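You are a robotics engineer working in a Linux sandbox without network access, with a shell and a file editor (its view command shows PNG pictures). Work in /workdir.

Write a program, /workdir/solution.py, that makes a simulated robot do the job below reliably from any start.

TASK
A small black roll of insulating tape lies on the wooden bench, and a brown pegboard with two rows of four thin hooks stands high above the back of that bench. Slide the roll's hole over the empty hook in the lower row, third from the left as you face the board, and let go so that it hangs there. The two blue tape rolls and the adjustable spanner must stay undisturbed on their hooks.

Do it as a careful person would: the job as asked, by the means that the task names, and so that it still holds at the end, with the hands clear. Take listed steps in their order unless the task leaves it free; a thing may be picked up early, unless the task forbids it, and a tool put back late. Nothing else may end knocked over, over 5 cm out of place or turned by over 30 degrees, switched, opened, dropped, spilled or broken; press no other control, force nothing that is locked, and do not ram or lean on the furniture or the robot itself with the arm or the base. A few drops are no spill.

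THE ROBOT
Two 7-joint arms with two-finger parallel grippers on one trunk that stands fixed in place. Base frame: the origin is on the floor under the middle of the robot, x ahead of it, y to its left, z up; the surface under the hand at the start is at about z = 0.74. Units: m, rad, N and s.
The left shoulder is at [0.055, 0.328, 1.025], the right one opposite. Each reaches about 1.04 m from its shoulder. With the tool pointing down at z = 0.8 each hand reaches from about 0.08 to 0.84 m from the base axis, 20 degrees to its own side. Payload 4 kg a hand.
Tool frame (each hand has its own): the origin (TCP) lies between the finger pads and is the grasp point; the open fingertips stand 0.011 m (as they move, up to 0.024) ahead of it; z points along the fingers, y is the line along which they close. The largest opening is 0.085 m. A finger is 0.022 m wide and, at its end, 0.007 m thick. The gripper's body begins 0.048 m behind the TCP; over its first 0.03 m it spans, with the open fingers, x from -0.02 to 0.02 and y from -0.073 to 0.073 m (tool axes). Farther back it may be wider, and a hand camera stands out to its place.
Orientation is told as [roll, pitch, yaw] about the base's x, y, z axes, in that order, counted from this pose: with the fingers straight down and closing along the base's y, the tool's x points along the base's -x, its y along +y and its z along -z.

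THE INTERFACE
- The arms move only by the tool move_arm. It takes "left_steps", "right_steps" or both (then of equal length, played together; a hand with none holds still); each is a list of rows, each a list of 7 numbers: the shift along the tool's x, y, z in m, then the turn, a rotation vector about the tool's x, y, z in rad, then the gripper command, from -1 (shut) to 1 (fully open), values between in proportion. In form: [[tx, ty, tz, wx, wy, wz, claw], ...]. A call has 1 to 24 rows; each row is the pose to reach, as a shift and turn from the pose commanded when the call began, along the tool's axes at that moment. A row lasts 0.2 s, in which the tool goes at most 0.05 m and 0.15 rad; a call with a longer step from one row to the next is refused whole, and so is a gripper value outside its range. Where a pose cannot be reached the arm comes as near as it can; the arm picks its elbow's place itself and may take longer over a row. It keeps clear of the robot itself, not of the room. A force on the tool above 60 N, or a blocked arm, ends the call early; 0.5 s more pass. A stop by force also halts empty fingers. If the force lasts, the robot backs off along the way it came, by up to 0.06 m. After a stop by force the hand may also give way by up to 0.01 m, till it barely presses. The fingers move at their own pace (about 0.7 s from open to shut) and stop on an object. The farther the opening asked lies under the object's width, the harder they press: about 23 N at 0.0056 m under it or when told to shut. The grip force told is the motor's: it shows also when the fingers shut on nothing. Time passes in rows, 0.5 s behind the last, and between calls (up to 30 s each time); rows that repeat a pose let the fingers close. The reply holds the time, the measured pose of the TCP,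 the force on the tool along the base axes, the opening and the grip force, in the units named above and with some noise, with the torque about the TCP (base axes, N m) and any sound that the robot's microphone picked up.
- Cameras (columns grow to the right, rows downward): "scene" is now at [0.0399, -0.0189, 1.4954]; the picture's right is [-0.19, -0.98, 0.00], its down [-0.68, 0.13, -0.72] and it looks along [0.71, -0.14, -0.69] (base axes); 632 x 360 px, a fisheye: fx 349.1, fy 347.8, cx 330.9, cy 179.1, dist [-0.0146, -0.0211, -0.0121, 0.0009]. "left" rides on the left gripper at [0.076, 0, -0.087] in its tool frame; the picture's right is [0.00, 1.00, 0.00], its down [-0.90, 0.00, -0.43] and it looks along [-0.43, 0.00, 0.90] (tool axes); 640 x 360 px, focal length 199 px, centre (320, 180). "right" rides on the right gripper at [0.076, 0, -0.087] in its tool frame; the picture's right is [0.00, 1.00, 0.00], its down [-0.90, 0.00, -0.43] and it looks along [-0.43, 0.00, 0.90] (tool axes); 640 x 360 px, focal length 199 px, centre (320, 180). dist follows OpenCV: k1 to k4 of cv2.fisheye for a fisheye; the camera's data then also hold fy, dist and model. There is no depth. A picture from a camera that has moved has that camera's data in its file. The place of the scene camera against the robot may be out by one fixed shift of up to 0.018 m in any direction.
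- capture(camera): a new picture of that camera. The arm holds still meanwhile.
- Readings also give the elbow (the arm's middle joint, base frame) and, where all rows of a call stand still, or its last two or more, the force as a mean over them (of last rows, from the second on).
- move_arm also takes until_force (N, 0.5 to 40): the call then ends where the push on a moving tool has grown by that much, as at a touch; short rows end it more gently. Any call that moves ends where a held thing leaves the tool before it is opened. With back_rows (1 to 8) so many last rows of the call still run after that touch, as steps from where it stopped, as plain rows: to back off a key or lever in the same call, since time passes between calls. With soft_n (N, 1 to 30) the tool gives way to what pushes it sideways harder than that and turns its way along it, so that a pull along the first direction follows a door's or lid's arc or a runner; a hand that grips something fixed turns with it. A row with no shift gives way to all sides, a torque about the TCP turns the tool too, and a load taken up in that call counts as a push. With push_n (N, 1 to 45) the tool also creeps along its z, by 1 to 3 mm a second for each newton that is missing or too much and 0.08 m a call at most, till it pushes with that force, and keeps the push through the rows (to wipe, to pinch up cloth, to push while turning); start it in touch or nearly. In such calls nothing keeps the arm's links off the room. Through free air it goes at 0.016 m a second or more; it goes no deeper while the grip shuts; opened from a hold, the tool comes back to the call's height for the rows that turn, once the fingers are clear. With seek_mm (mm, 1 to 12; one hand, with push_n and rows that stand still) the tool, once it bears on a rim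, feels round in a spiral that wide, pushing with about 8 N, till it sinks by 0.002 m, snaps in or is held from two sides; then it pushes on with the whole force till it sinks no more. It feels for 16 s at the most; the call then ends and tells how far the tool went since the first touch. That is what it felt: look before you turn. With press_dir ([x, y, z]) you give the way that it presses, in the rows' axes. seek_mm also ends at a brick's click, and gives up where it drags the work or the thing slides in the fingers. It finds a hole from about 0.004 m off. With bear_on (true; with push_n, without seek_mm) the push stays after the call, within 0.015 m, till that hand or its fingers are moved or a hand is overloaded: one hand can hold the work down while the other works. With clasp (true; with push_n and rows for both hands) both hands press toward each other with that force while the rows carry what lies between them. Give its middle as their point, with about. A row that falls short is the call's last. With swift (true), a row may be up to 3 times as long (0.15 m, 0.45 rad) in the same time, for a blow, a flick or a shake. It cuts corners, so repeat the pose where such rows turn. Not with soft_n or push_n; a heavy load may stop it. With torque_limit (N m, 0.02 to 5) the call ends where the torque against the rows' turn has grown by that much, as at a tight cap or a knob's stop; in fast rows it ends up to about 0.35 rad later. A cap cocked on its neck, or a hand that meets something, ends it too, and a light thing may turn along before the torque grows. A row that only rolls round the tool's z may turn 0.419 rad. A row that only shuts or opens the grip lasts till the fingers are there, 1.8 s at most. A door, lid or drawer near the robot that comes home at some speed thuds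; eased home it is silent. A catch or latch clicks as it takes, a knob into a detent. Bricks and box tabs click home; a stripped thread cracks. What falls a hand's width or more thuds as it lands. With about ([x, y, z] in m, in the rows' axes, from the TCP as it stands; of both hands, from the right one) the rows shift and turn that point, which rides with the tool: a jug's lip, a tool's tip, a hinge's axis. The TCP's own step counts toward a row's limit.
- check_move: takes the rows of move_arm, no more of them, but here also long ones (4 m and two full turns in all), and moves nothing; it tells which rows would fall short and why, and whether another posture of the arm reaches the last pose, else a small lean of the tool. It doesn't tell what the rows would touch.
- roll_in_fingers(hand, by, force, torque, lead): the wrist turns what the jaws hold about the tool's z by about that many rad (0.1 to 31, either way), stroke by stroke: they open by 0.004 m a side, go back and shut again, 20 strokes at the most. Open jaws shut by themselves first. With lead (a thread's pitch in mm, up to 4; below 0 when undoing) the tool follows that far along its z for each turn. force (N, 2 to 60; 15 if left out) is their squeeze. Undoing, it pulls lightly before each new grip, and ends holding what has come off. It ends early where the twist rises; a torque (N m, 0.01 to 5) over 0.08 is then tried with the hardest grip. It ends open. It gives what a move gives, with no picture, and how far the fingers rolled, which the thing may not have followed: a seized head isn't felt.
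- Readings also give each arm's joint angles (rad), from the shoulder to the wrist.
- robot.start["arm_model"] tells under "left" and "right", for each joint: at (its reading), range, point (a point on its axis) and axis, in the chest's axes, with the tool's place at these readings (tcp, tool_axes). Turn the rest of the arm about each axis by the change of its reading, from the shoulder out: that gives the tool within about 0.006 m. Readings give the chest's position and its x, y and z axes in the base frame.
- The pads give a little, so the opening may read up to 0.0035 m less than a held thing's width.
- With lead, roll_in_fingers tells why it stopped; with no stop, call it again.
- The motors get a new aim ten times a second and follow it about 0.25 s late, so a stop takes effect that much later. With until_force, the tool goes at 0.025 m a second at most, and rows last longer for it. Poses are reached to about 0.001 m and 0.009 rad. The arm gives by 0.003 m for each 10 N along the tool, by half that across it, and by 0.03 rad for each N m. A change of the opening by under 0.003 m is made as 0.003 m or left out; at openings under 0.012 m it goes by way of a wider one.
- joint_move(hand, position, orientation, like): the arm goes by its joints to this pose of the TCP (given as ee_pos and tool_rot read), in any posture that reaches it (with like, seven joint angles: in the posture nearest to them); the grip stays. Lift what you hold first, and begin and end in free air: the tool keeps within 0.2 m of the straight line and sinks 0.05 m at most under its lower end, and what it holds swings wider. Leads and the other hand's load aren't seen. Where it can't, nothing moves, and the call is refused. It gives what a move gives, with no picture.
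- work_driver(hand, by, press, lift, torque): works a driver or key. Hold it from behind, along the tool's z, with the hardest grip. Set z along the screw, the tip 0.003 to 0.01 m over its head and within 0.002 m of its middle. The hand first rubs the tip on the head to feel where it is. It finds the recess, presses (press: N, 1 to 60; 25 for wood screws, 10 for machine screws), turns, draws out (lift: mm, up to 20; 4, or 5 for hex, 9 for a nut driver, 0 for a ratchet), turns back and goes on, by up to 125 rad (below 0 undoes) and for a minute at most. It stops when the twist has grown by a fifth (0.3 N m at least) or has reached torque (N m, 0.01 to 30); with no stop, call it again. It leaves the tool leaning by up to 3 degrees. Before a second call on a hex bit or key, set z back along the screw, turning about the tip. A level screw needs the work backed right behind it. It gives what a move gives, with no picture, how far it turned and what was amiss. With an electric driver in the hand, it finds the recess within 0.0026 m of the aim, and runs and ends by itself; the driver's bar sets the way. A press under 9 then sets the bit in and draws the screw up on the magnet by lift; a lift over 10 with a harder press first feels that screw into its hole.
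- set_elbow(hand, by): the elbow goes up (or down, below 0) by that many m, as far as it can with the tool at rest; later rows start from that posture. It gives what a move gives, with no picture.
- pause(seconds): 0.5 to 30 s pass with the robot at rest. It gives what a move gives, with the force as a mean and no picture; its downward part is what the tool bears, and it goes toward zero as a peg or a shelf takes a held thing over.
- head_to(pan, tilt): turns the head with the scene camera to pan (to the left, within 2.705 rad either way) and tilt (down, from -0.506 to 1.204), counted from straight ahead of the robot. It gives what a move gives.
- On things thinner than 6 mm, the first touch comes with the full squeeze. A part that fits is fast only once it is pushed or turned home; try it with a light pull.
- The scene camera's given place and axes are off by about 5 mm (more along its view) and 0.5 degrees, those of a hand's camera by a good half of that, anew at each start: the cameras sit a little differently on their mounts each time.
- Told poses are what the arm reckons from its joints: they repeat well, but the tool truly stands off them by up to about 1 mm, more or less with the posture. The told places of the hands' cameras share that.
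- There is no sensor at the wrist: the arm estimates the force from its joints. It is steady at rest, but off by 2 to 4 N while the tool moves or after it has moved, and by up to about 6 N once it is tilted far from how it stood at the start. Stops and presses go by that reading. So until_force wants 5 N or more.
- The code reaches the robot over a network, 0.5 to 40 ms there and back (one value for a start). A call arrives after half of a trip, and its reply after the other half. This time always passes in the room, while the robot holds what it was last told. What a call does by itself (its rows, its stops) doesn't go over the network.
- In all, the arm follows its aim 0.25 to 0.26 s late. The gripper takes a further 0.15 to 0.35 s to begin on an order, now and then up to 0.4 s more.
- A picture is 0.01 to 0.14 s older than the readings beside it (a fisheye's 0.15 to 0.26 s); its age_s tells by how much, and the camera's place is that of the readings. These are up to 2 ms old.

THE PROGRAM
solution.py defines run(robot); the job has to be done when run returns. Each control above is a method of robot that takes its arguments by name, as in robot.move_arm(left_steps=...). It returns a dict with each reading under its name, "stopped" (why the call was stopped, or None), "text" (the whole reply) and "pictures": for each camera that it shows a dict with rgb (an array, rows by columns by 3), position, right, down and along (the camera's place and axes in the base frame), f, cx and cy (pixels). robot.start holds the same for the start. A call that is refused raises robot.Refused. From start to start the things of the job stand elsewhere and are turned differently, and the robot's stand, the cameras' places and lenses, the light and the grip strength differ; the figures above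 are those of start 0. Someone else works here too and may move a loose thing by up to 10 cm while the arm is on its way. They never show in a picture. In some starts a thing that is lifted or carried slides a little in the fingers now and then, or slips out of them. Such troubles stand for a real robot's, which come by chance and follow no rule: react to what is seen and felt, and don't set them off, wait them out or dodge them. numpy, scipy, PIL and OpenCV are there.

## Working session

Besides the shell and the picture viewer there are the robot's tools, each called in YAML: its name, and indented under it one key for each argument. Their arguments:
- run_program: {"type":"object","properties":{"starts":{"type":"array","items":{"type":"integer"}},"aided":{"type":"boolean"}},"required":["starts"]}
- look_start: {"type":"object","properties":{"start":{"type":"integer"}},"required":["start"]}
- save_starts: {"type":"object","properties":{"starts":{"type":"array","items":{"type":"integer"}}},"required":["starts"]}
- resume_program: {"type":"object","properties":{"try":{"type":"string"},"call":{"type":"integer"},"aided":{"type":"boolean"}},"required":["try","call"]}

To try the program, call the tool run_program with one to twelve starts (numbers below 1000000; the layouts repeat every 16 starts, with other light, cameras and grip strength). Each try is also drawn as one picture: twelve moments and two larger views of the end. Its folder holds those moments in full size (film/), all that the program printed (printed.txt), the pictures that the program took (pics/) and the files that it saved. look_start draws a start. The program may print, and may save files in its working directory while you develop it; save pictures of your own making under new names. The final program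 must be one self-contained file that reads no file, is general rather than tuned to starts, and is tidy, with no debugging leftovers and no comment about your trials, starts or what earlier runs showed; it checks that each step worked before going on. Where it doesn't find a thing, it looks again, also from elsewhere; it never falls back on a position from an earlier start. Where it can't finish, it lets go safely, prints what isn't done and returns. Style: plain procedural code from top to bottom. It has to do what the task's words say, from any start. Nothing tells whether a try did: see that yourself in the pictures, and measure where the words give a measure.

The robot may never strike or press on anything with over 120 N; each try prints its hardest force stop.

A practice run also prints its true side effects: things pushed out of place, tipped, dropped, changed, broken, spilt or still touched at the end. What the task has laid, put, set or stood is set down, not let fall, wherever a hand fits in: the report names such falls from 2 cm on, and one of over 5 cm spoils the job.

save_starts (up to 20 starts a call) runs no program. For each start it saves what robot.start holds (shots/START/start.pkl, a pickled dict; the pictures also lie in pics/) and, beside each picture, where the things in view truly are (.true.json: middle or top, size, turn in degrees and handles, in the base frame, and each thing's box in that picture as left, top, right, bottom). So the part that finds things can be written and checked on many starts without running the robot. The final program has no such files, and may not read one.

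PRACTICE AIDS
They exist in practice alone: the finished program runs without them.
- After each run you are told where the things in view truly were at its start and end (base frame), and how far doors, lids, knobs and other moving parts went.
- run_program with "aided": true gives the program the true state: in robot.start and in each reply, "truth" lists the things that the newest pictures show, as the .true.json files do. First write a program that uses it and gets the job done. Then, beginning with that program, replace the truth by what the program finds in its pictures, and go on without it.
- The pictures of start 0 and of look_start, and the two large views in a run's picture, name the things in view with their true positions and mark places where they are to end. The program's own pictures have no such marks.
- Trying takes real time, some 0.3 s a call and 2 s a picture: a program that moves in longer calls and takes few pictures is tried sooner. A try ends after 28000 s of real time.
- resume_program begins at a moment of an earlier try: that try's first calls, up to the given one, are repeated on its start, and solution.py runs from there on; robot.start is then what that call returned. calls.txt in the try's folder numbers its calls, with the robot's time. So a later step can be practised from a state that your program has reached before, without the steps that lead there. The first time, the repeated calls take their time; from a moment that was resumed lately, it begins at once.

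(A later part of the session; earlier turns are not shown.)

```bash
cd /workdir; ls runs/010_start0; cat runs/010_start0/printed.txt; echo ------; cut -c1-260 runs/010_start8/log.txt | sed -n 12,200p
```

```text
calls.txt
film
film.png
log.txt
pics
printed.txt
solution.py
Done: the roll hangs on the third hook of the lower row.
------
travel True t=23.8 p=[0.8848 0.006  1.3301] err=[ 0.5 -0.5  0.2] q=[ 0.59  0.8   0.35  1.1  -0.25 -0.64  0.66] F=[-0.5, -2.0, 1.2] o=0.0851 None  
fit_hook {'bend': '[0.9484 0.0353 1.426 ]', 'axes': 'z[0. 0. 1.] x[1. 0. 0.]'}  
travel True t=25.8 p=[0.6817 0.1219 1.3243] err=[-0.3  0.  -0.7] q=[ 0.39  0.35  0.09  1.99 -0.   -1.18 -0.04] F=[-1.5, -3.0, 0.1] o=0.0851 None  
travel True t=29.0 p=[0.4827 0.1876 1.0648] err=[ 0.2  0.1 -0.2] q=[ 0.03  0.05 -0.3   1.85  0.03  0.8  -0.03] F=[1.3, 0.4, 1.0] o=0.0851 None  
locate_roll [ 0.56   -0.1     0.7495]  cpu=0.78
set_grip None t=30.9 p=[0.4831 0.1875 1.0647] q=[ 0.04  0.05 -0.3   1.85  0.03  0.8  -0.03] F=[1.1, -0.1, 1.2] o=0.0792 None  
travel True t=33.1 p=[ 0.4889 -0.0403  0.9477] err=[-0.2 -0.4 -1.2] q=[ 0.46  0.47 -0.36  1.72  0.34  0.56 -0.3 ] F=[0.7, -0.1, 1.4] o=0.0792 None  
see_roll_on_bench {'middle': '[ 0.558  -0.0945  0.7495]', 'axis': '[-0. -0. -1.]'}  
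choose_grasp z[ 0.356 -0.227 -0.906] x[ 0.764 -0.487  0.423]  
travel True t=34.5 p=[ 0.5236 -0.073   0.878 ] err=[-0.3 -0.3  0.6] q=[ 0.64  0.64 -0.17  1.66  0.43  0.45 -0.53] F=[-0.4, -1.4, 1.1] o=0.0792 None  
see_roll_on_bench {'middle': '[ 0.558  -0.095   0.7495]', 'axis': '[-0. -0. -1.]'}  
travel True t=38.9 p=[ 0.5523 -0.0909  0.7948] err=[-0.1  0.5 -0.1] q=[ 0.69  0.83 -0.09  1.59  0.46  0.32 -0.57] F=[0.3, 0.1, 2.0] o=0.0792 None  
see_roll_on_bench None  
pick_roll False  
set_grip None t=39.6 p=[ 0.5524 -0.0908  0.795 ] q=[ 0.69  0.83 -0.09  1.59  0.46  0.32 -0.57] F=[0.4, -0.1, 2.0] o=0.0792 None  
travel True t=40.8 p=[ 0.5535 -0.0896  0.8702] err=[1.1 1.2 0.2] q=[ 0.63  0.71 -0.18  1.53  0.41  0.5  -0.49] F=[0.7, -1.2, 0.7] o=0.0792 None  
travel True t=43.3 p=[0.4814 0.1859 1.0654] err=[-1.1 -1.6  0.4] q=[ 0.11  0.05 -0.24  1.85  0.04  0.81 -0.04] F=[1.4, 0.5, 1.4] o=0.0792 None  
leave_bench None  
locate_roll [ 0.56   -0.026   0.7495]  cpu=0.85
set_grip None t=44.9 p=[0.4813 0.1859 1.0655] q=[ 0.11  0.05 -0.24  1.85  0.04  0.82 -0.04] F=[1.4, 0.4, 1.5] o=0.0792 None  
travel True t=46.6 p=[0.4835 0.027  0.9488] err=[-0.4 -0.4 -0.1] q=[ 0.39  0.36 -0.3   1.88  0.26  0.49 -0.24] F=[1.6, 1.4, 1.0] o=0.0792 None  
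see_roll_on_bench {'middle': '[ 0.5585 -0.0209  0.7495]', 'axis': '[-0. -0. -1.]'}  
choose_grasp z[ 0.376 -0.193 -0.906] x[ 0.806 -0.415  0.423]  
travel True t=47.9 p=[ 0.523  -0.0026  0.8774] err=[ 0.5 -0.2 -0. ] q=[ 0.61  0.56 -0.08  1.81  0.35  0.37 -0.5 ] F=[0.7, 0.1, 1.5] o=0.0792 None  
see_roll_on_bench {'middle': '[ 0.5586 -0.0216  0.7495]', 'axis': '[-0. -0. -1.]'}  
travel True t=52.3 p=[ 0.5522 -0.0181  0.7947] err=[-0.5  0.5 -0.2] q=[ 0.65  0.76  0.    1.76  0.38  0.21 -0.53] F=[0.7, -0.3, 1.2] o=0.0792 None  
see_roll_on_bench {'middle': '[ 0.559  -0.0217  0.7495]', 'axis': '[-0. -0. -1.]'}  
travel True t=54.6 p=[ 0.5528 -0.0189  0.7654] err=[-0.3 -0.3  0.5] q=[ 0.68  0.82  0.04  1.76  0.38  0.14 -0.55] F=[1.0, -1.4, 2.6] o=0.0792 None  
see_roll_on_bench {'middle': '[ 0.5592 -0.0221  0.7495]', 'axis': '[-0. -0. -1.]'}  
set_grip None t=56.5 p=[ 0.5533 -0.0192  0.7655] q=[ 0.66  0.82  0.02  1.75  0.38  0.16 -0.54] F=[0.5, -1.2, 2.3] o=0.0599 None  
travel True t=57.8 p=[ 0.5529 -0.0186  0.8658] err=[-0.4  0.6  0.3] q=[ 0.57  0.64 -0.13  1.7   0.38  0.41 -0.5 ] F=[1.3, -0.2, -0.5] o=0.0599 None  
see_roll_in_hand [{'middle': '[ 0.5582 -0.0224  0.8482]', 'axis': '[ 0.0084 -0.0054 -0.9999]'}] seat=[-1.5  1.  18.7] axis=[-0.409 -0.001  0.913] 
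pick_roll True  
travel True t=60.1 p=[0.4825 0.189  1.0639] err=[ 0.   1.5 -1.1] q=[ 0.07  0.05 -0.25  1.85  0.01  0.8  -0.01] F=[0.3, -0.9, 0.1] o=0.0599 None  
travel True t=63.1 p=[0.6816 0.1191 1.324 ] err=[-0.4 -2.8 -1. ] q=[ 0.42  0.35  0.13  1.99  0.   -1.18 -0.04] F=[-1.8, -3.5, -1.4] o=0.0599 None  
see_roll_in_hand [{'middle': '[0.6978 0.1128 1.3277]', 'axis': '[ 0.9471 -0.3177 -0.0452]'}] seat=[-3.5  0.9 17.3] axis=[-0.439  0.004  0.898] 
travel True t=65.1 p=[0.8812 0.0398 1.4369] err=[-0.   1.2  1. ] q=[ 0.53  0.7   0.37  0.96 -0.13 -0.42  0.55] F=[-0.7, -3.2, -0.2] o=0.0599 None  
see_roll_in_hand [{'middle': '[0.8979 0.0368 1.4408]', 'axis': '[ 1.     -0.0035  0.0024]'}] seat=[-2.9  0.1 17.1] axis=[-0.434 -0.003  0.901] 
travel True t=67.2 p=[0.9054 0.0381 1.4346] err=[ 0.8 -0.1 -0.5] q=[ 0.5   0.78  0.38  0.83 -0.15 -0.36  0.55] F=[-2.2, -2.3, 0.0] o=0.0599 None  
see_roll_in_hand [{'middle': '[0.9222 0.0355 1.4384]', 'axis': '[1.     0.0055 0.0019]'}] seat=[-3.2 -0.  17.1] axis=[-0.438  0.003  0.899] 
travel True t=68.9 p=[0.9192 0.0385 1.4313] err=[-0.4  0.5  0. ] q=[ 0.47  0.81  0.35  0.75 -0.12 -0.32  0.52] F=[-1.5, -3.1, -0.5] o=0.0599 None  
see_roll_in_hand [{'middle': '[0.9362 0.0359 1.4351]', 'axis': '[ 1.     -0.0027 -0.0087]'}] seat=[-3.2 -0.1 17.3] axis=[-0.439  0.002  0.899] 
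travel True t=70.7 p=[0.9344 0.0377 1.4302] err=[-0.  -0.2 -0.4] q=[ 0.45  0.87  0.35  0.65 -0.12 -0.28  0.52] F=[-1.2, -2.1, -0.5] o=0.0599 None  
see_roll_in_hand [{'middle': '[0.9514 0.0347 1.4341]', 'axis': '[ 1.     -0.0057  0.0032]'}] seat=[-3.   0.1 17.4] axis=[-0.435  0.001  0.901] 
travel True t=72.8 p=[0.9516 0.0373 1.4172] err=[ 0.3 -0.9  0.1] q=[ 0.43  0.93  0.38  0.56 -0.17 -0.26  0.53] F=[-1.8, -1.8, 0.9] o=0.0599 None  
see_roll_in_hand [{'middle': '[0.9685 0.0348 1.421 ]', 'axis': '[ 1.      0.0059 -0.0014]'}] seat=[-3.2 -0.1 17.2] axis=[-0.439  0.002  0.898] 
travel True t=75.0 p=[0.9513 0.0386 1.4061] err=[-0.2  0.6  0.5] q=[ 0.43  0.92  0.35  0.61 -0.12 -0.3   0.51] F=[0.1, -1.6, 1.4] o=0.0599 None  
see_roll_in_hand [{'middle': '[0.9682 0.0356 1.4102]', 'axis': '[ 1.     -0.0038 -0.003 ]'}] seat=[-2.9  0.  17.4] axis=[-0.439  0.004  0.898] 
tip_shows_in_front True  
rests_on_hook True  
thread_roll True  cpu=0.36
set_grip None t=76.4 p=[0.9513 0.0386 1.4061] q=[ 0.43  0.92  0.35  0.61 -0.12 -0.3   0.51] F=[0.0, -1.6, 1.5] o=0.0851 None  
travel True t=78.6 p=[0.8809 0.0386 1.4062] err=[-0.4  0.   0.1] q=[ 0.54  0.71  0.37  1.04 -0.13 -0.51  0.56] F=[0.2, -2.3, 0.7] o=0.0851 None  
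travel True t=81.2 p=[0.8794 0.0423 1.4011] err=[ 0.1 -0.1  0.5] q=[ 0.55  0.7   0.38  1.06 -0.14 -0.5   0.56] F=[-1.7, -2.0, 1.1] o=0.0851 None  
tip_shows_in_front True  
rests_on_hook True  
roll_hangs True  
travel True t=83.0 p=[0.6812 0.1222 1.3249] err=[-0.8  0.3 -0.1] q=[ 0.43  0.35  0.14  1.99 -0.   -1.17 -0.04] F=[0.3, -2.2, 0.9] o=0.0851 None  
```

View /workdir/runs/010_start0/film.png

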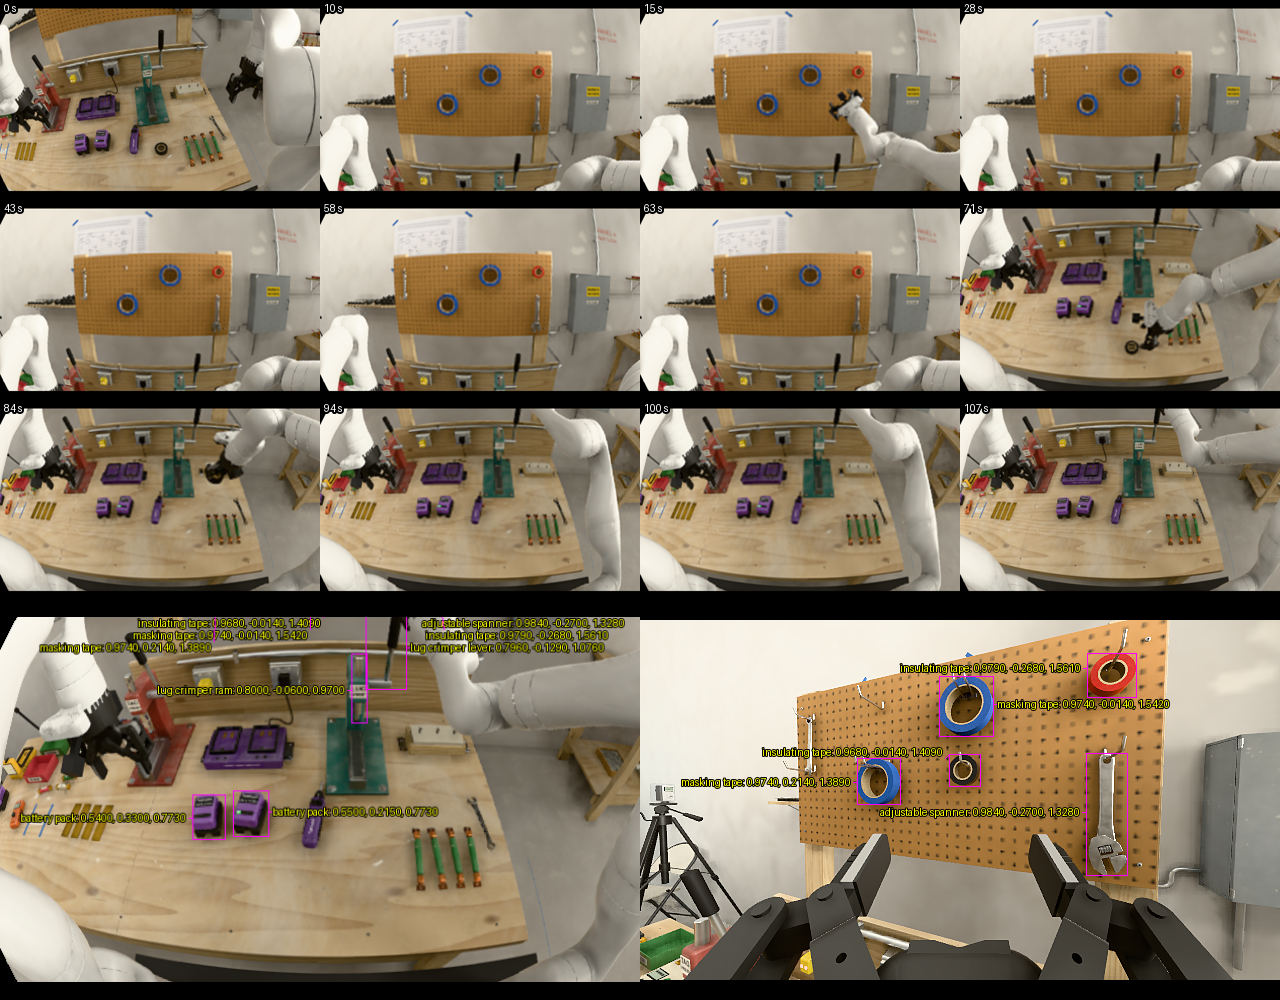

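run_program:
  starts: [208,209,210,211,212,213,214,215,216,217,218,219]

```text
start 208: the program ran to its end; ended at 73 s after 53 calls; force stops 0; side effects: none; picture: runs/011_start208/film.png
truly, at the start (base frame, m): insulating tape middle [0.468, -0.071, 0.749], turned 165.0 degrees; bottom third pegboard hook top [0.964, -0.014, 1.426], turned -90.0 degrees; masking tape middle [0.974, -0.014, 1.542], turned 80.0 degrees; masking tape middle [0.974, 0.214, 1.389], turned 79.0 degrees; adjustable spanner middle [0.984, -0.27, 1.328], turned -175.0 degrees; ground jumper middle [0.434, -0.341, 0.748], turned -92.0 degrees; ground jumper middle [0.434, -0.294, 0.748], turned -89.0 degrees; battery pack middle [0.54, 0.33, 0.773], turned -84.0 degrees; ground jumper middle [0.434, -0.247, 0.748], turned -88.0 degrees; ground jumper middle [0.434, -0.2, 0.748], turned -93.0 degrees; battery pack middle [0.55, 0.215, 0.773], turned -97.0 degrees; spanner middle [0.534, -0.39, 0.744], turned 8.0 degrees
truly, at the end (base frame, m): insulating tape middle [0.969, -0.014, 1.409], turned 105.0 degrees; bottom third pegboard hook top [0.964, -0.014, 1.426], turned -90.0 degrees; masking tape middle [0.974, -0.014, 1.542], turned 80.0 degrees; masking tape middle [0.974, 0.214, 1.389], turned 79.0 degrees; adjustable spanner middle [0.984, -0.27, 1.328], turned -175.0 degrees; lug crimper lever middle [0.796, -0.129, 1.076], turned to -0.0 degrees (shut 0.0, open 70.0); lug crimper ram middle [0.8, -0.06, 0.97], slid to -0.0 (shut 0.0, open 0.057); battery pack middle [0.54, 0.33, 0.773], turned -84.0 degrees; battery pack middle [0.55, 0.215, 0.773], turned -97.0 degrees; insulating tape middle [0.979, -0.268, 1.561], turned 80.0 degrees
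truly, parts that move: lug crimper lever turns from 0 (shut) to 70 (open) degrees: -0 at the start, -0 to -0 on the way, -0 at the end; lug crimper ram slides from 0 (shut) to 57 (open) mm: -0 at the start, -0 to -0 on the way, -0 at the end; cordless screwdriver trigger slides from 0 (shut) to 4 (open) mm: -0 at the start, -0 to -0 on the way, -0 at the end; cordless screwdriver direction switch turns from 0 (shut) to 50 (open) degrees: -0 at the start, -0 to -0 on the way, -0 at the end
Done: the roll hangs on the third hook of the lower row.

start 209: the program ran to its end; ended at 85 s after 64 calls; force stops 0; side effects: none; picture: runs/011_start209/film.png
truly, at the start (base frame, m): insulating tape middle [0.461, -0.09, 0.749], turned -142.0 degrees; bottom third pegboard hook top [0.964, -0.014, 1.426], turned -90.0 degrees; masking tape middle [0.974, -0.014, 1.542], turned 80.0 degrees; masking tape middle [0.974, 0.214, 1.389], turned 79.0 degrees; adjustable spanner middle [0.984, -0.27, 1.328], turned -175.0 degrees; ground jumper middle [0.384, -0.341, 0.748], turned -92.0 degrees; ground jumper middle [0.384, -0.294, 0.748], turned -89.0 degrees; ground jumper middle [0.384, -0.247, 0.748], turned -88.0 degrees; battery pack middle [0.54, 0.33, 0.773], turned -84.0 degrees; ground jumper middle [0.384, -0.2, 0.748], turned -93.0 degrees; spanner middle [0.484, -0.39, 0.744], turned 8.0 degrees; battery pack middle [0.55, 0.215, 0.773], turned -97.0 degrees
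truly, at the end (base frame, m): insulating tape middle [0.968, -0.014, 1.409], turned -100.0 degrees; bottom third pegboard hook top [0.964, -0.014, 1.426], turned -90.0 degrees; masking tape middle [0.974, -0.014, 1.542], turned 80.0 degrees; masking tape middle [0.974, 0.214, 1.389], turned 79.0 degrees; adjustable spanner middle [0.984, -0.27, 1.328], turned -175.0 degrees; lug crimper lever middle [0.796, -0.129, 1.076], turned to -0.0 degrees (shut 0.0, open 70.0); lug crimper ram middle [0.8, -0.06, 0.97], slid to -0.0 (shut 0.0, open 0.057); battery pack middle [0.54, 0.33, 0.773], turned -84.0 degrees; insulating tape middle [0.979, -0.268, 1.561], turned 80.0 degrees; battery pack middle [0.55, 0.215, 0.773], turned -97.0 degrees
truly, parts that move: lug crimper lever turns from 0 (shut) to 70 (open) degrees: -0 at the start, -0 to -0 on the way, -0 at the end; lug crimper ram slides from 0 (shut) to 57 (open) mm: -0 at the start, -0 to -0 on the way, -0 at the end; cordless screwdriver trigger slides from 0 (shut) to 4 (open) mm: -0 at the start, -0 to -0 on the way, -0 at the end; cordless screwdriver direction switch turns from 0 (shut) to 50 (open) degrees: -0 at the start, -0 to -0 on the way, -0 at the end
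Done: the roll hangs on the third hook of the lower row.

start 210: the program ran to its end; ended at 74 s after 53 calls; force stops 0; side effects: none; picture: runs/011_start210/film.png
truly, at the start (base frame, m): insulating tape middle [0.501, 0.011, 0.749], turned 25.0 degrees; bottom third pegboard hook top [0.964, 0.036, 1.426], turned -90.0 degrees; masking tape middle [0.974, 0.036, 1.542], turned 80.0 degrees; masking tape middle [0.974, 0.264, 1.389], turned 79.0 degrees; adjustable spanner middle [0.984, -0.22, 1.328], turned -175.0 degrees; battery pack middle [0.54, 0.38, 0.773], turned -84.0 degrees; battery pack middle [0.55, 0.265, 0.773], turned -97.0 degrees; ground jumper middle [0.504, -0.291, 0.748], turned -92.0 degrees; ground jumper middle [0.504, -0.244, 0.748], turned -89.0 degrees; ground jumper middle [0.504, -0.197, 0.748], turned -88.0 degrees; ground jumper middle [0.504, -0.15, 0.748], turned -93.0 degrees
truly, at the end (base frame, m): insulating tape middle [0.968, 0.035, 1.409], turned -84.0 degrees; bottom third pegboard hook top [0.964, 0.036, 1.426], turned -90.0 degrees; masking tape middle [0.974, 0.036, 1.542], turned 80.0 degrees; masking tape middle [0.974, 0.264, 1.389], turned 79.0 degrees; adjustable spanner middle [0.984, -0.22, 1.328], turned -175.0 degrees; lug crimper lever middle [0.796, -0.079, 1.076], turned to -0.0 degrees (shut 0.0, open 70.0); lug crimper ram middle [0.8, -0.01, 0.97], slid to -0.0 (shut 0.0, open 0.057); ground jumper middle [0.504, -0.291, 0.748], turned -92.0 degrees; ground jumper middle [0.504, -0.244, 0.748], turned -89.0 degrees; ground jumper middle [0.504, -0.197, 0.748], turned -88.0 degrees; ground jumper middle [0.504, -0.15, 0.748], turned -93.0 degrees
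truly, parts that move: cordless screwdriver trigger slides from 0 (shut) to 4 (open) mm: -0 at the start, -0 to -0 on the way, -0 at the end; lug crimper ram slides from 0 (shut) to 57 (open) mm: -0 at the start, -0 to -0 on the way, -0 at the end; lug crimper lever turns from 0 (shut) to 70 (open) degrees: -0 at the start, -0 to -0 on the way, -0 at the end; cordless screwdriver direction switch turns from 0 (shut) to 50 (open) degrees: -0 at the start, -0 to -0 on the way, -0 at the end
Done: the roll hangs on the third hook of the lower row.

start 211: the program ran to its end; ended at 69 s after 53 calls; force stops 0; side effects: none; picture: runs/011_start211/film.png
truly, at the start (base frame, m): insulating tape middle [0.471, -0.119, 0.749], turned -27.0 degrees; bottom third pegboard hook top [0.964, -0.064, 1.426], turned -90.0 degrees; masking tape middle [0.974, -0.064, 1.542], turned 80.0 degrees; masking tape middle [0.974, 0.164, 1.389], turned 79.0 degrees; adjustable spanner middle [0.984, -0.32, 1.328], turned -175.0 degrees; battery pack middle [0.54, 0.28, 0.773], turned -84.0 degrees; ground jumper middle [0.526, -0.344, 0.748], turned -89.0 degrees; ground jumper middle [0.526, -0.297, 0.748], turned -88.0 degrees; ground jumper middle [0.526, -0.391, 0.748], turned -92.0 degrees; ground jumper middle [0.526, -0.25, 0.748], turned -93.0 degrees; battery pack middle [0.55, 0.165, 0.773], turned -97.0 degrees; tag press lever middle [0.796, 0.451, 1.076], turned to -0.0 degrees (shut 0.0, open 70.0)
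truly, at the end (base frame, m): insulating tape middle [0.969, -0.064, 1.409], turned -87.0 degrees; bottom third pegboard hook top [0.964, -0.064, 1.426], turned -90.0 degrees; masking tape middle [0.974, -0.064, 1.542], turned 80.0 degrees; masking tape middle [0.974, 0.164, 1.389], turned 79.0 degrees; adjustable spanner middle [0.984, -0.32, 1.328], turned -175.0 degrees; lug crimper lever middle [0.796, -0.179, 1.076], turned to -0.0 degrees (shut 0.0, open 70.0); lug crimper ram middle [0.8, -0.11, 0.97], slid to -0.0 (shut 0.0, open 0.057); battery pack middle [0.54, 0.28, 0.773], turned -84.0 degrees; insulating tape middle [0.979, -0.318, 1.561], turned 80.0 degrees; battery pack middle [0.55, 0.165, 0.773], turned -97.0 degrees; tag press lever middle [0.796, 0.451, 1.076], turned to -0.0 degrees (shut 0.0, open 70.0)
truly, parts that move: tag press lever turns from 0 (shut) to 70 (open) degrees: -0 at the start, -0 to -0 on the way, -0 at the end; lug crimper lever turns from 0 (shut) to 70 (open) degrees: -0 at the start, -0 to -0 on the way, -0 at the end; lug crimper ram slides from 0 (shut) to 57 (open) mm: -0 at the start, -0 to -0 on the way, -0 at the end; cordless screwdriver trigger slides from 0 (shut) to 4 (open) mm: -0 at the start, -0 to -0 on the way, -0 at the end; cordless screwdriver direction switch turns from 0 (shut) to 50 (open) degrees: -0 at the start, -0 to -0 on the way, -0 at the end
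Done: the roll hangs on the third hook of the lower row.

start 212: the program ran to its end; ended at 150 s after 123 calls; force stops 0; side effects: none; picture: runs/011_start212/film.png
truly, at the start (base frame, m): insulating tape middle [0.596, -0.159, 0.749], turned 165.0 degrees; bottom third pegboard hook top [0.964, -0.064, 1.426], turned -90.0 degrees; masking tape middle [0.974, -0.064, 1.542], turned 80.0 degrees; masking tape middle [0.974, 0.164, 1.389], turned 79.0 degrees; adjustable spanner middle [0.984, -0.32, 1.328], turned -175.0 degrees; ground jumper middle [0.422, -0.344, 0.748], turned -89.0 degrees; ground jumper middle [0.422, -0.297, 0.748], turned -88.0 degrees; ground jumper middle [0.422, -0.391, 0.748], turned -92.0 degrees; ground jumper middle [0.422, -0.25, 0.748], turned -93.0 degrees; battery pack middle [0.54, 0.28, 0.773], turned -84.0 degrees; spanner middle [0.522, -0.44, 0.744], turned 8.0 degrees; battery pack middle [0.55, 0.165, 0.773], turned -97.0 degrees; tag press lever middle [0.796, 0.451, 1.076], turned to -0.0 degrees (shut 0.0, open 70.0)
truly, at the end (base frame, m): insulating tape middle [0.596, -0.159, 0.749], turned 165.0 degrees; bottom third pegboard hook top [0.964, -0.064, 1.426], turned -90.0 degrees; masking tape middle [0.974, -0.064, 1.542], turned 80.0 degrees; masking tape middle [0.974, 0.164, 1.389], turned 79.0 degrees; adjustable spanner middle [0.984, -0.32, 1.328], turned -175.0 degrees; lug crimper lever middle [0.796, -0.179, 1.076], turned to -0.0 degrees (shut 0.0, open 70.0); ground jumper middle [0.422, -0.25, 0.748], turned -93.0 degrees; ground jumper middle [0.422, -0.297, 0.748], turned -88.0 degrees; lug crimper ram middle [0.8, -0.11, 0.97], slid to -0.0 (shut 0.0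, open 0.057); ground jumper middle [0.422, -0.344, 0.748], turned -89.0 degrees; cordless screwdriver trigger middle [0.564, -0.029, 0.759], slid to -0.0 (shut 0.0, open 0.004); cordless screwdriver middle [0.561, -0.002, 0.759], turned -8.0 degrees; ground jumper middle [0.422, -0.391, 0.748], turned -92.0 degrees; battery pack middle [0.54, 0.28, 0.773], turned -84.0 degrees; spanner middle [0.522, -0.44, 0.744], turned 8.0 degrees; battery pack middle [0.55, 0.165, 0.773], turned -97.0 degrees
truly, parts that move: tag press lever turns from 0 (shut) to 70 (open) degrees: -0 at the start, -0 to -0 on the way, -0 at the end; lug crimper lever turns from 0 (shut) to 70 (open) degrees: -0 at the start, -0 to -0 on the way, -0 at the end; lug crimper ram slides from 0 (shut) to 57 (open) mm: -0 at the start, -0 to -0 on the way, -0 at the end; cordless screwdriver trigger slides from 0 (shut) to 4 (open) mm: -0 at the start, -0 to -0 on the way, -0 at the end; depth test block left screw slides from 0 (shut) to 18 (open) mm: 0 at the start, 0 to 0 on the way, 0 at the end; cordless screwdriver direction switch turns from 0 (shut) to 50 (open) degrees: -0 at the start, -0 to -0 on the way, -0 at the end; depth test block middle screw slides from 0 (shut) to 18 (open) mm: 0 at the start, 0 to 0 on the way, 0 at the end
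Not done: the roll does not hang on its hook; every attempt to pick and hang it failed.

start 213: the program ran to its end; ended at 67 s after 53 calls; force stops 0; side effects: none; picture: runs/011_start213/film.png
truly, at the start (base frame, m): insulating tape middle [0.511, -0.104, 0.749], turned 100.0 degrees; bottom third pegboard hook top [0.964, -0.064, 1.426], turned -90.0 degrees; masking tape middle [0.974, -0.064, 1.542], turned 80.0 degrees; masking tape middle [0.974, 0.164, 1.389], turned 79.0 degrees; adjustable spanner middle [0.984, -0.32, 1.328], turned -175.0 degrees; ground jumper middle [0.426, -0.344, 0.748], turned -89.0 degrees; ground jumper middle [0.426, -0.297, 0.748], turned -88.0 degrees; ground jumper middle [0.426, -0.391, 0.748], turned -92.0 degrees; ground jumper middle [0.426, -0.25, 0.748], turned -93.0 degrees; battery pack middle [0.54, 0.28, 0.773], turned -84.0 degrees; spanner middle [0.526, -0.44, 0.744], turned 8.0 degrees; battery pack middle [0.55, 0.165, 0.773], turned -97.0 degrees; tag press lever middle [0.796, 0.451, 1.076], turned to -0.0 degrees (shut 0.0, open 70.0)
truly, at the end (base frame, m): insulating tape middle [0.968, -0.065, 1.409], turned 89.0 degrees; bottom third pegboard hook top [0.964, -0.064, 1.426], turned -90.0 degrees; masking tape middle [0.974, -0.064, 1.542], turned 80.0 degrees; masking tape middle [0.974, 0.164, 1.389], turned 79.0 degrees; adjustable spanner middle [0.984, -0.32, 1.328], turned -175.0 degrees; lug crimper lever middle [0.796, -0.179, 1.076], turned to -0.0 degrees (shut 0.0, open 70.0); lug crimper ram middle [0.8, -0.11, 0.97], slid to -0.0 (shut 0.0, open 0.057); battery pack middle [0.54, 0.28, 0.773], turned -84.0 degrees; insulating tape middle [0.979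, -0.318, 1.561], turned 80.0 degrees; battery pack middle [0.55, 0.165, 0.773], turned -97.0 degrees; tag press lever middle [0.796, 0.451, 1.076], turned to -0.0 degrees (shut 0.0, open 70.0)
truly, parts that move: tag press lever turns from 0 (shut) to 70 (open) degrees: -0 at the start, -0 to -0 on the way, -0 at the end; lug crimper lever turns from 0 (shut) to 70 (open) degrees: -0 at the start, -0 to -0 on the way, -0 at the end; lug crimper ram slides from 0 (shut) to 57 (open) mm: -0 at the start, -0 to -0 on the way, -0 at the end; cordless screwdriver trigger slides from 0 (shut) to 4 (open) mm: -0 at the start, -0 to -0 on the way, -0 at the end; cordless screwdriver direction switch turns from 0 (shut) to 50 (open) degrees: -0 at the start, -0 to -0 on the way, -0 at the end
Done: the roll hangs on the third hook of the lower row.

start 214: the program ran to its end; ended at 69 s after 53 calls; force stops 0; side effects: none; picture: runs/011_start214/film.png
truly, at the start (base frame, m): insulating tape middle [0.523, -0.122, 0.749], turned -76.0 degrees; bottom third pegboard hook top [0.964, -0.064, 1.426], turned -90.0 degrees; masking tape middle [0.974, -0.064, 1.542], turned 80.0 degrees; masking tape middle [0.974, 0.164, 1.389], turned 79.0 degrees; adjustable spanner middle [0.984, -0.32, 1.328], turned -175.0 degrees; ground jumper middle [0.444, -0.344, 0.748], turned -89.0 degrees; ground jumper middle [0.444, -0.297, 0.748], turned -88.0 degrees; ground jumper middle [0.444, -0.391, 0.748], turned -92.0 degrees; ground jumper middle [0.444, -0.25, 0.748], turned -93.0 degrees; battery pack middle [0.54, 0.28, 0.773], turned -84.0 degrees; battery pack middle [0.55, 0.165, 0.773], turned -97.0 degrees; spanner middle [0.544, -0.44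, 0.744], turned 8.0 degrees; tag press lever middle [0.796, 0.451, 1.076], turned to -0.0 degrees (shut 0.0, open 70.0)
truly, at the end (base frame, m): insulating tape middle [0.968, -0.064, 1.409], turned -90.0 degrees; bottom third pegboard hook top [0.964, -0.064, 1.426], turned -90.0 degrees; masking tape middle [0.974, -0.064, 1.542], turned 80.0 degrees; masking tape middle [0.974, 0.164, 1.389], turned 79.0 degrees; adjustable spanner middle [0.984, -0.32, 1.328], turned -175.0 degrees; lug crimper lever middle [0.796, -0.179, 1.076], turned to -0.0 degrees (shut 0.0, open 70.0); lug crimper ram middle [0.8, -0.11, 0.97], slid to -0.0 (shut 0.0, open 0.057); battery pack middle [0.54, 0.28, 0.773], turned -84.0 degrees; insulating tape middle [0.979, -0.318, 1.561], turned 80.0 degrees; battery pack middle [0.55, 0.165, 0.773], turned -97.0 degrees; tag press lever middle [0.796, 0.451, 1.076], turned to -0.0 degrees (shut 0.0, open 70.0)
truly, parts that move: tag press lever turns from 0 (shut) to 70 (open) degrees: -0 at the start, -0 to -0 on the way, -0 at the end; lug crimper lever turns from 0 (shut) to 70 (open) degrees: -0 at the start, -0 to -0 on the way, -0 at the end; lug crimper ram slides from 0 (shut) to 57 (open) mm: -0 at the start, -0 to -0 on the way, -0 at the end; cordless screwdriver trigger slides from 0 (shut) to 4 (open) mm: -0 at the start, -0 to -0 on the way, -0 at the end; cordless screwdriver direction switch turns from 0 (shut) to 50 (open) degrees: -0 at the start, -0 to -0 on the way, -0 at the end
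Done: the roll hangs on the third hook of the lower row.

start 215: the program ran to its end; ended at 69 s after 53 calls; force stops 0; side effects: none; picture: runs/011_start215/film.png
truly, at the start (base frame, m): insulating tape middle [0.555, -0.088, 0.749], turned -104.0 degrees; bottom third pegboard hook top [0.964, -0.014, 1.426], turned -90.0 degrees; masking tape middle [0.974, -0.014, 1.542], turned 80.0 degrees; masking tape middle [0.974, 0.214, 1.389], turned 79.0 degrees; adjustable spanner middle [0.984, -0.27, 1.328], turned -175.0 degrees; battery pack middle [0.54, 0.33, 0.773], turned -84.0 degrees; ground jumper middle [0.533, -0.341, 0.748], turned -92.0 degrees; ground jumper middle [0.533, -0.294, 0.748], turned -89.0 degrees; battery pack middle [0.55, 0.215, 0.773], turned -97.0 degrees; ground jumper middle [0.533, -0.247, 0.748], turned -88.0 degrees; ground jumper middle [0.533, -0.2, 0.748], turned -93.0 degrees
truly, at the end (base frame, m): insulating tape middle [0.968, -0.014, 1.409], turned -87.0 degrees; bottom third pegboard hook top [0.964, -0.014, 1.426], turned -90.0 degrees; masking tape middle [0.974, -0.014, 1.542], turned 80.0 degrees; masking tape middle [0.974, 0.214, 1.389], turned 79.0 degrees; adjustable spanner middle [0.984, -0.27, 1.328], turned -175.0 degrees; lug crimper lever middle [0.796, -0.129, 1.076], turned to -0.0 degrees (shut 0.0, open 70.0); lug crimper ram middle [0.8, -0.06, 0.97], slid to -0.0 (shut 0.0, open 0.057); battery pack middle [0.54, 0.33, 0.773], turned -84.0 degrees; battery pack middle [0.55, 0.215, 0.773], turned -97.0 degrees; insulating tape middle [0.979, -0.268, 1.561], turned 80.0 degrees
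truly, parts that move: lug crimper lever turns from 0 (shut) to 70 (open) degrees: -0 at the start, -0 to -0 on the way, -0 at the end; lug crimper ram slides from 0 (shut) to 57 (open) mm: -0 at the start, -0 to -0 on the way, -0 at the end; cordless screwdriver trigger slides from 0 (shut) to 4 (open) mm: -0 at the start, -0 to -0 on the way, -0 at the end; cordless screwdriver direction switch turns from 0 (shut) to 50 (open) degrees: -0 at the start, -0 to -0 on the way, -0 at the end
Done: the roll hangs on the third hook of the lower row.

start 216: the program ran to its end; ended at 85 s after 64 calls; force stops 0; side effects: none; picture: runs/011_start216/film.png
truly, at the start (base frame, m): insulating tape middle [0.56, -0.095, 0.749], turned -43.0 degrees; bottom third pegboard hook top [0.964, 0.036, 1.426], turned -90.0 degrees; masking tape middle [0.974, 0.036, 1.542], turned 80.0 degrees; masking tape middle [0.974, 0.264, 1.389], turned 79.0 degrees; adjustable spanner middle [0.984, -0.22, 1.328], turned -175.0 degrees; battery pack middle [0.54, 0.38, 0.773], turned -84.0 degrees; battery pack middle [0.55, 0.265, 0.773], turned -97.0 degrees; ground jumper middle [0.57, -0.323, 0.748], turned -92.0 degrees; ground jumper middle [0.57, -0.276, 0.748], turned -89.0 degrees; ground jumper middle [0.57, -0.229, 0.748], turned -88.0 degrees
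truly, at the end (base frame, m): insulating tape middle [0.97, 0.035, 1.409], turned -85.0 degrees; bottom third pegboard hook top [0.964, 0.036, 1.426], turned -90.0 degrees; masking tape middle [0.974, 0.036, 1.542], turned 80.0 degrees; masking tape middle [0.974, 0.264, 1.389], turned 79.0 degrees; adjustable spanner middle [0.984, -0.22, 1.328], turned -175.0 degrees; lug crimper lever middle [0.796, -0.079, 1.076], turned to -0.0 degrees (shut 0.0, open 70.0); lug crimper ram middle [0.8, -0.01, 0.97], slid to -0.0 (shut 0.0, open 0.057); ground jumper middle [0.57, -0.323, 0.748], turned -92.0 degrees; ground jumper middle [0.57, -0.276, 0.748], turned -89.0 degrees; ground jumper middle [0.57, -0.229, 0.748], turned -88.0 degrees
truly, parts that move: cordless screwdriver trigger slides from 0 (shut) to 4 (open) mm: -0 at the start, -0 to -0 on the way, -0 at the end; lug crimper ram slides from 0 (shut) to 57 (open) mm: -0 at the start, -0 to -0 on the way, -0 at the end; lug crimper lever turns from 0 (shut) to 70 (open) degrees: -0 at the start, -0 to -0 on the way, -0 at the end; cordless screwdriver direction switch turns from 0 (shut) to 50 (open) degrees: -0 at the start, -0 to -0 on the way, -0 at the end
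Done: the roll hangs on the third hook of the lower row.

start 217: the program ran to its end; ended at 72 s after 53 calls; force stops 0; side effects: none; picture: runs/011_start217/film.png
truly, at the start (base frame, m): insulating tape middle [0.717, -0.211, 0.749], turned -47.0 degrees; bottom third pegboard hook top [0.964, -0.014, 1.426], turned -90.0 degrees; masking tape middle [0.974, -0.014, 1.542], turned 80.0 degrees; masking tape middle [0.974, 0.214, 1.389], turned 79.0 degrees; adjustable spanner middle [0.984, -0.27, 1.328], turned -175.0 degrees; battery pack middle [0.54, 0.33, 0.773], turned -84.0 degrees; battery pack middle [0.55, 0.215, 0.773], turned -97.0 degrees; ground jumper middle [0.57, -0.305, 0.748], turned -92.0 degrees; ground jumper middle [0.57, -0.258, 0.748], turned -89.0 degrees; ground jumper middle [0.57, -0.211, 0.748], turned -88.0 degrees
truly, at the end (base frame, m): insulating tape middle [0.969, -0.014, 1.409], turned -89.0 degrees; bottom third pegboard hook top [0.964, -0.014, 1.426], turned -90.0 degrees; masking tape middle [0.974, -0.014, 1.542], turned 80.0 degrees; masking tape middle [0.974, 0.214, 1.389], turned 79.0 degrees; adjustable spanner middle [0.984, -0.27, 1.328], turned -175.0 degrees; lug crimper lever middle [0.796, -0.129, 1.076], turned to -0.0 degrees (shut 0.0, open 70.0); lug crimper ram middle [0.8, -0.06, 0.97], slid to -0.0 (shut 0.0, open 0.057); battery pack middle [0.54, 0.33, 0.773], turned -84.0 degrees; battery pack middle [0.55, 0.215, 0.773], turned -97.0 degrees; insulating tape middle [0.979, -0.268, 1.561], turned 80.0 degrees
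truly, parts that move: lug crimper lever turns from 0 (shut) to 70 (open) degrees: -0 at the start, -0 to -0 on the way, -0 at the end; lug crimper ram slides from 0 (shut) to 57 (open) mm: -0 at the start, -0 to -0 on the way, -0 at the end; cordless screwdriver trigger slides from 0 (shut) to 4 (open) mm: -0 at the start, -0 to -0 on the way, -0 at the end; depth test block left screw slides from 0 (shut) to 18 (open) mm: 0 at the start, 0 to 0 on the way, 0 at the end; depth test block middle screw slides from 0 (shut) to 18 (open) mm: 0 at the start, 0 to 0 on the way, 0 at the end; depth test block right screw slides from 0 (shut) to 18 (open) mm: 0 at the start, 0 to 0 on the way, 0 at the end; cordless screwdriver direction switch turns from 0 (shut) to 50 (open) degrees: -0 at the start, -0 to -0 on the way, -0 at the end
Done: the roll hangs on the third hook of the lower row.

start 218: the program ran to its end; ended at 85 s after 66 calls; force stops 0; side effects: none; picture: runs/011_start218/film.png
truly, at the start (base frame, m): insulating tape middle [0.588, -0.069, 0.749], turned -109.0 degrees; bottom third pegboard hook top [0.964, -0.014, 1.426], turned -90.0 degrees; masking tape middle [0.974, -0.014, 1.542], turned 80.0 degrees; masking tape middle [0.974, 0.214, 1.389], turned 79.0 degrees; adjustable spanner middle [0.984, -0.27, 1.328], turned -175.0 degrees; battery pack middle [0.54, 0.33, 0.773], turned -84.0 degrees; ground jumper middle [0.514, -0.341, 0.748], turned -92.0 degrees; ground jumper middle [0.514, -0.294, 0.748], turned -89.0 degrees; ground jumper middle [0.514, -0.247, 0.748], turned -88.0 degrees; battery pack middle [0.55, 0.215, 0.773], turned -97.0 degrees; ground jumper middle [0.514, -0.2, 0.748], turned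 -93.0 degrees
truly, at the end (base frame, m): insulating tape middle [0.967, -0.014, 1.409], turned -90.0 degrees; bottom third pegboard hook top [0.964, -0.014, 1.426], turned -90.0 degrees; masking tape middle [0.974, -0.014, 1.542], turned 80.0 degrees; masking tape middle [0.974, 0.214, 1.389], turned 79.0 degrees; adjustable spanner middle [0.984, -0.27, 1.328], turned -175.0 degrees; lug crimper lever middle [0.796, -0.129, 1.076], turned to -0.0 degrees (shut 0.0, open 70.0); lug crimper ram middle [0.8, -0.06, 0.97], slid to -0.0 (shut 0.0, open 0.057); battery pack middle [0.54, 0.33, 0.773], turned -84.0 degrees; insulating tape middle [0.979, -0.268, 1.561], turned 80.0 degrees; battery pack middle [0.55, 0.215, 0.773], turned -97.0 degrees
truly, parts that move: lug crimper lever turns from 0 (shut) to 70 (open) degrees: -0 at the start, -0 to -0 on the way, -0 at the end; lug crimper ram slides from 0 (shut) to 57 (open) mm: -0 at the start, -0 to -0 on the way, -0 at the end; cordless screwdriver trigger slides from 0 (shut) to 4 (open) mm: -0 at the start, -0 to -0 on the way, -0 at the end; depth test block left screw slides from 0 (shut) to 18 (open) mm: 0 at the start, 0 to 0 on the way, 0 at the end; cordless screwdriver direction switch turns from 0 (shut) to 50 (open) degrees: -0 at the start, -0 to -0 on the way, -0 at the end
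Done: the roll hangs on the third hook of the lower row.

start 219: the program ran to its end; ended at 72 s after 53 calls; force stops 0; side effects: none; picture: runs/011_start219/film.png
truly, at the start (base frame, m): insulating tape middle [0.501, -0.18, 0.749], turned 86.0 degrees; bottom third pegboard hook top [0.964, -0.064, 1.426], turned -90.0 degrees; masking tape middle [0.974, -0.064, 1.542], turned 80.0 degrees; masking tape middle [0.974, 0.164, 1.389], turned 79.0 degrees; adjustable spanner middle [0.984, -0.32, 1.328], turned -175.0 degrees; battery pack middle [0.54, 0.28, 0.773], turned -84.0 degrees; ground jumper middle [0.518, -0.344, 0.748], turned -89.0 degrees; ground jumper middle [0.518, -0.297, 0.748], turned -88.0 degrees; ground jumper middle [0.518, -0.391, 0.748], turned -92.0 degrees; ground jumper middle [0.518, -0.25, 0.748], turned -93.0 degrees; battery pack middle [0.55, 0.165, 0.773], turned -97.0 degrees; tag press lever middle [0.796, 0.451, 1.076], turned to -0.0 degrees (shut 0.0, open 70.0)
truly, at the end (base frame, m): insulating tape middle [0.968, -0.064, 1.409], turned 86.0 degrees; bottom third pegboard hook top [0.964, -0.064, 1.426], turned -90.0 degrees; masking tape middle [0.974, -0.064, 1.542], turned 80.0 degrees; masking tape middle [0.974, 0.164, 1.389], turned 79.0 degrees; adjustable spanner middle [0.984, -0.32, 1.328], turned -175.0 degrees; lug crimper lever middle [0.796, -0.179, 1.076], turned to -0.0 degrees (shut 0.0, open 70.0); lug crimper ram middle [0.8, -0.11, 0.97], slid to -0.0 (shut 0.0, open 0.057); battery pack middle [0.54, 0.28, 0.773], turned -84.0 degrees; insulating tape middle [0.979, -0.318, 1.561], turned 80.0 degrees; battery pack middle [0.55, 0.165, 0.773], turned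 -97.0 degrees; tag press lever middle [0.796, 0.451, 1.076], turned to -0.0 degrees (shut 0.0, open 70.0)
truly, parts that move: tag press lever turns from 0 (shut) to 70 (open) degrees: -0 at the start, -0 to -0 on the way, -0 at the end; lug crimper lever turns from 0 (shut) to 70 (open) degrees: -0 at the start, -0 to -0 on the way, -0 at the end; lug crimper ram slides from 0 (shut) to 57 (open) mm: -0 at the start, -0 to -0 on the way, -0 at the end; cordless screwdriver trigger slides from 0 (shut) to 4 (open) mm: -0 at the start, -0 to -0 on the way, -0 at the end; cordless screwdriver direction switch turns from 0 (shut) to 50 (open) degrees: -0 at the start, -0 to -0 on the way, -0 at the end
Done: the roll hangs on the third hook of the lower row.
```

```bash
cd /workdir; cut -c1-230 runs/011_start212/log.txt | sed -n 14,50p; ls runs/011_start212/pics | head -40; for s in 209 216 218; do echo == $s; grep -n -E "False|None  *$|None  cpu|locate_roll" runs/011_start$s/log.txt | grep -v "^[0-9]*:travel True" | grep -v set_grip | grep -v joint_move| cut -c1-200; done
```

```text
travel True t=24.8 p=[ 0.6911 -0.1493  1.3247] err=[ 0.7  0.2 -0.3] q=[ 0.28  0.35  0.01  1.98  0.   -1.17 -0.  ] F=[-5.7, 3.5, -4.0] o=0.0853 None  
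travel True t=27.9 p=[ 0.4872 -0.2062  1.0656] err=[-1.   0.1  0.6] q=[ 0.21  0.04 -0.07  1.85  0.01  0.82 -0.02] F=[-2.9, 1.1, -1.7] o=0.0853 None  
locate_roll [ 0.596  -0.158   0.7495]  cpu=0.83
set_grip None t=29.8 p=[ 0.4875 -0.2059  1.0654] q=[ 0.21  0.04 -0.07  1.85  0.01  0.82 -0.02] F=[-3.3, 1.2, -1.5] o=0.079 None  
travel True t=31.1 p=[ 0.5077 -0.1861  0.9481] err=[ 0.4 -0.2 -0.8] q=[ 0.25  0.24 -0.07  2.04  0.06  0.42 -0.07] F=[-2.5, 0.7, 0.8] o=0.079 None  
see_roll_on_bench {'middle': '[ 0.594  -0.1588  0.7495]', 'axis': '[-0. -0. -1.]'}  
choose_grasp z[ 0.422  0.018 -0.906] x[0.905 0.038 0.423]  
travel True t=32.5 p=[ 0.5537 -0.1604  0.8782] err=[0.1 0.1 0.8] q=[ 0.58  0.48  0.21  1.96  0.18  0.3  -0.52] F=[-1.9, -0.4, -0.4] o=0.079 None  
see_roll_on_bench {'middle': '[ 0.5951 -0.1586  0.7495]', 'axis': '[-0. -0. -1.]'}  
travel True t=37.1 p=[ 0.5878 -0.159   0.7945] err=[-0.7 -0.1 -0.4] q=[ 0.52  0.7   0.19  1.91  0.17  0.13 -0.52] F=[-2.2, 0.4, -1.0] o=0.079 None  
see_roll_on_bench {'middle': '[ 0.5948 -0.1589  0.7495]', 'axis': '[-0. -0. -1.]'}  
travel True t=39.5 p=[ 0.588  -0.159   0.7648] err=[-0.1  0.1 -0.1] q=[ 0.55  0.77  0.22  1.93  0.15  0.04 -0.53] F=[-1.8, 0.6, -0.8] o=0.079 None  
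see_roll_on_bench None  
pick_roll False  
set_grip None t=40.2 p=[ 0.5882 -0.1589  0.7651] q=[ 0.54  0.77  0.22  1.93  0.15  0.04 -0.53] F=[-1.7, 0.6, -0.8] o=0.079 None  
travel True t=41.7 p=[ 0.5876 -0.1594  0.8703] err=[-0.6 -0.5  0.3] q=[ 0.52  0.55  0.18  1.87  0.16  0.32 -0.49] F=[-2.1, -0.8, -0.3] o=0.079 None  
travel True t=43.7 p=[ 0.4893 -0.2058  1.0647] err=[ 1.1  0.5 -0.3] q=[ 0.28  0.04  0.    1.85  0.    0.81 -0.01] F=[-2.7, 0.7, -0.9] o=0.079 None  
leave_bench None  
locate_roll [ 0.596  -0.158   0.7495]  cpu=0.85
set_grip None t=45.2 p=[ 0.4893 -0.2057  1.0649] q=[ 0.28  0.04  0.    1.85  0.    0.81 -0.01] F=[-2.7, 0.6, -0.8] o=0.079 None  
travel True t=46.5 p=[ 0.507  -0.1858  0.9488] err=[-0.3  0.1 -0.1] q=[ 0.3   0.24 -0.02  2.03  0.02  0.44 -0.02] F=[-1.6, 0.2, -1.1] o=0.079 None  
see_roll_on_bench {'middle': '[ 0.5939 -0.1592  0.7495]', 'axis': '[-0. -0. -1.]'}  
choose_grasp z[ 0.422  0.018 -0.906] x[0.906 0.038 0.423]  
travel True t=47.9 p=[ 0.5538 -0.1607  0.878 ] err=[0.4 0.2 0.6] q=[ 0.6   0.48  0.25  1.97  0.12  0.29 -0.47] F=[-3.0, 0.0, -0.9] o=0.079 None  
see_roll_on_bench {'middle': '[ 0.5952 -0.159   0.7495]', 'axis': '[-0. -0. -1.]'}  
travel True t=52.5 p=[ 0.5894 -0.1589  0.7943] err=[ 0.9  0.4 -0.6] q=[ 0.55  0.71  0.22  1.91  0.1   0.12 -0.46] F=[-2.3, -0.1, 0.1] o=0.079 None  
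see_roll_on_bench {'middle': '[ 0.5947 -0.1592  0.7495]', 'axis': '[-0. -0. -1.]'}  
travel True t=54.9 p=[ 0.5874 -0.1603  0.765 ] err=[-0.7 -0.8  0.1] q=[ 0.53  0.77  0.21  1.93  0.09  0.04 -0.46] F=[-2.0, 0.2, -1.0] o=0.079 None  
see_roll_on_bench None  
pick_roll False  
set_grip None t=55.7 p=[ 0.5876 -0.1602  0.7653] q=[ 0.53  0.77  0.21  1.93  0.09  0.04 -0.46] F=[-2.1, 0.2, -1.0] o=0.079 None  
travel True t=57.2 p=[ 0.5876 -0.1597  0.8702] err=[0.  0.5 0.2] q=[ 0.53  0.55  0.2   1.87  0.1   0.32 -0.43] F=[-1.4, 1.2, -1.1] o=0.079 None  
travel True t=58.9 p=[ 0.489  -0.2061  1.065 ] err=[0.8 0.2 0. ] q=[ 0.33  0.04  0.05  1.86  0.    0.81 -0.01] F=[-1.8, 0.0, -1.6] o=0.079 None  
leave_bench None  
locate_roll [ 0.594  -0.158   0.7495]  cpu=0.82
set_grip None t=60.4 p=[ 0.4894 -0.2059  1.0647] q=[ 0.33  0.04  0.05  1.85  0.    0.81 -0.01] F=[-1.5, 0.9, -1.2] o=0.079 None  
travel True t=61.7 p=[ 0.5051 -0.186   0.9492] err=[-0.2 -0.   0.3] q=[ 0.34  0.23  0.03  2.04 -0.01  0.43  0.01] F=[-1.6, 1.4, -0.2] o=0.079 None  
000_left.json
000_left.png
000_right.json
000_right.png
000_scene.json
000_scene.png
002_scene.json
002_scene.png
003_right.json
003_right.png
008_right.json
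008_right.png
011_right.json
011_right.png
013_right.json
013_right.png
015_right.json
015_right.png
017_right.json
017_right.png
020_right.json
020_right.png
024_right.json
024_right.png
027_right.json
027_right.png
029_right.json
029_right.png
032_right.json
032_right.png
034_right.json
034_right.png
039_right.json
039_right.png
042_right.json
042_right.png
044_right.json
044_right.png
047_right.json
047_right.png
== 209
2:locate_roll [ 0.458  -0.088   0.7495]  cpu=0.85
16:locate_roll [ 0.458  -0.09    0.7495]  cpu=0.68
24:see_roll_on_bench None  
25:pick_roll False  
29:leave_bench None  
30:locate_roll [ 0.372  -0.134   0.7495]  cpu=0.91
== 216
2:locate_roll [ 0.562  -0.092   0.7495]  cpu=0.83
16:locate_roll [ 0.56   -0.096   0.7495]  cpu=0.81
24:see_roll_on_bench None  
25:pick_roll False  
29:leave_bench None  
30:locate_roll [ 0.56   -0.098   0.7495]  cpu=0.91
== 218
2:locate_roll [ 0.59   -0.07    0.7495]  cpu=0.79
16:locate_roll [ 0.588  -0.068   0.7495]  cpu=0.87
26:see_roll_on_bench None  
27:pick_roll False  
31:leave_bench None  
32:locate_roll [ 0.588  -0.068   0.7495]  cpu=0.85
```

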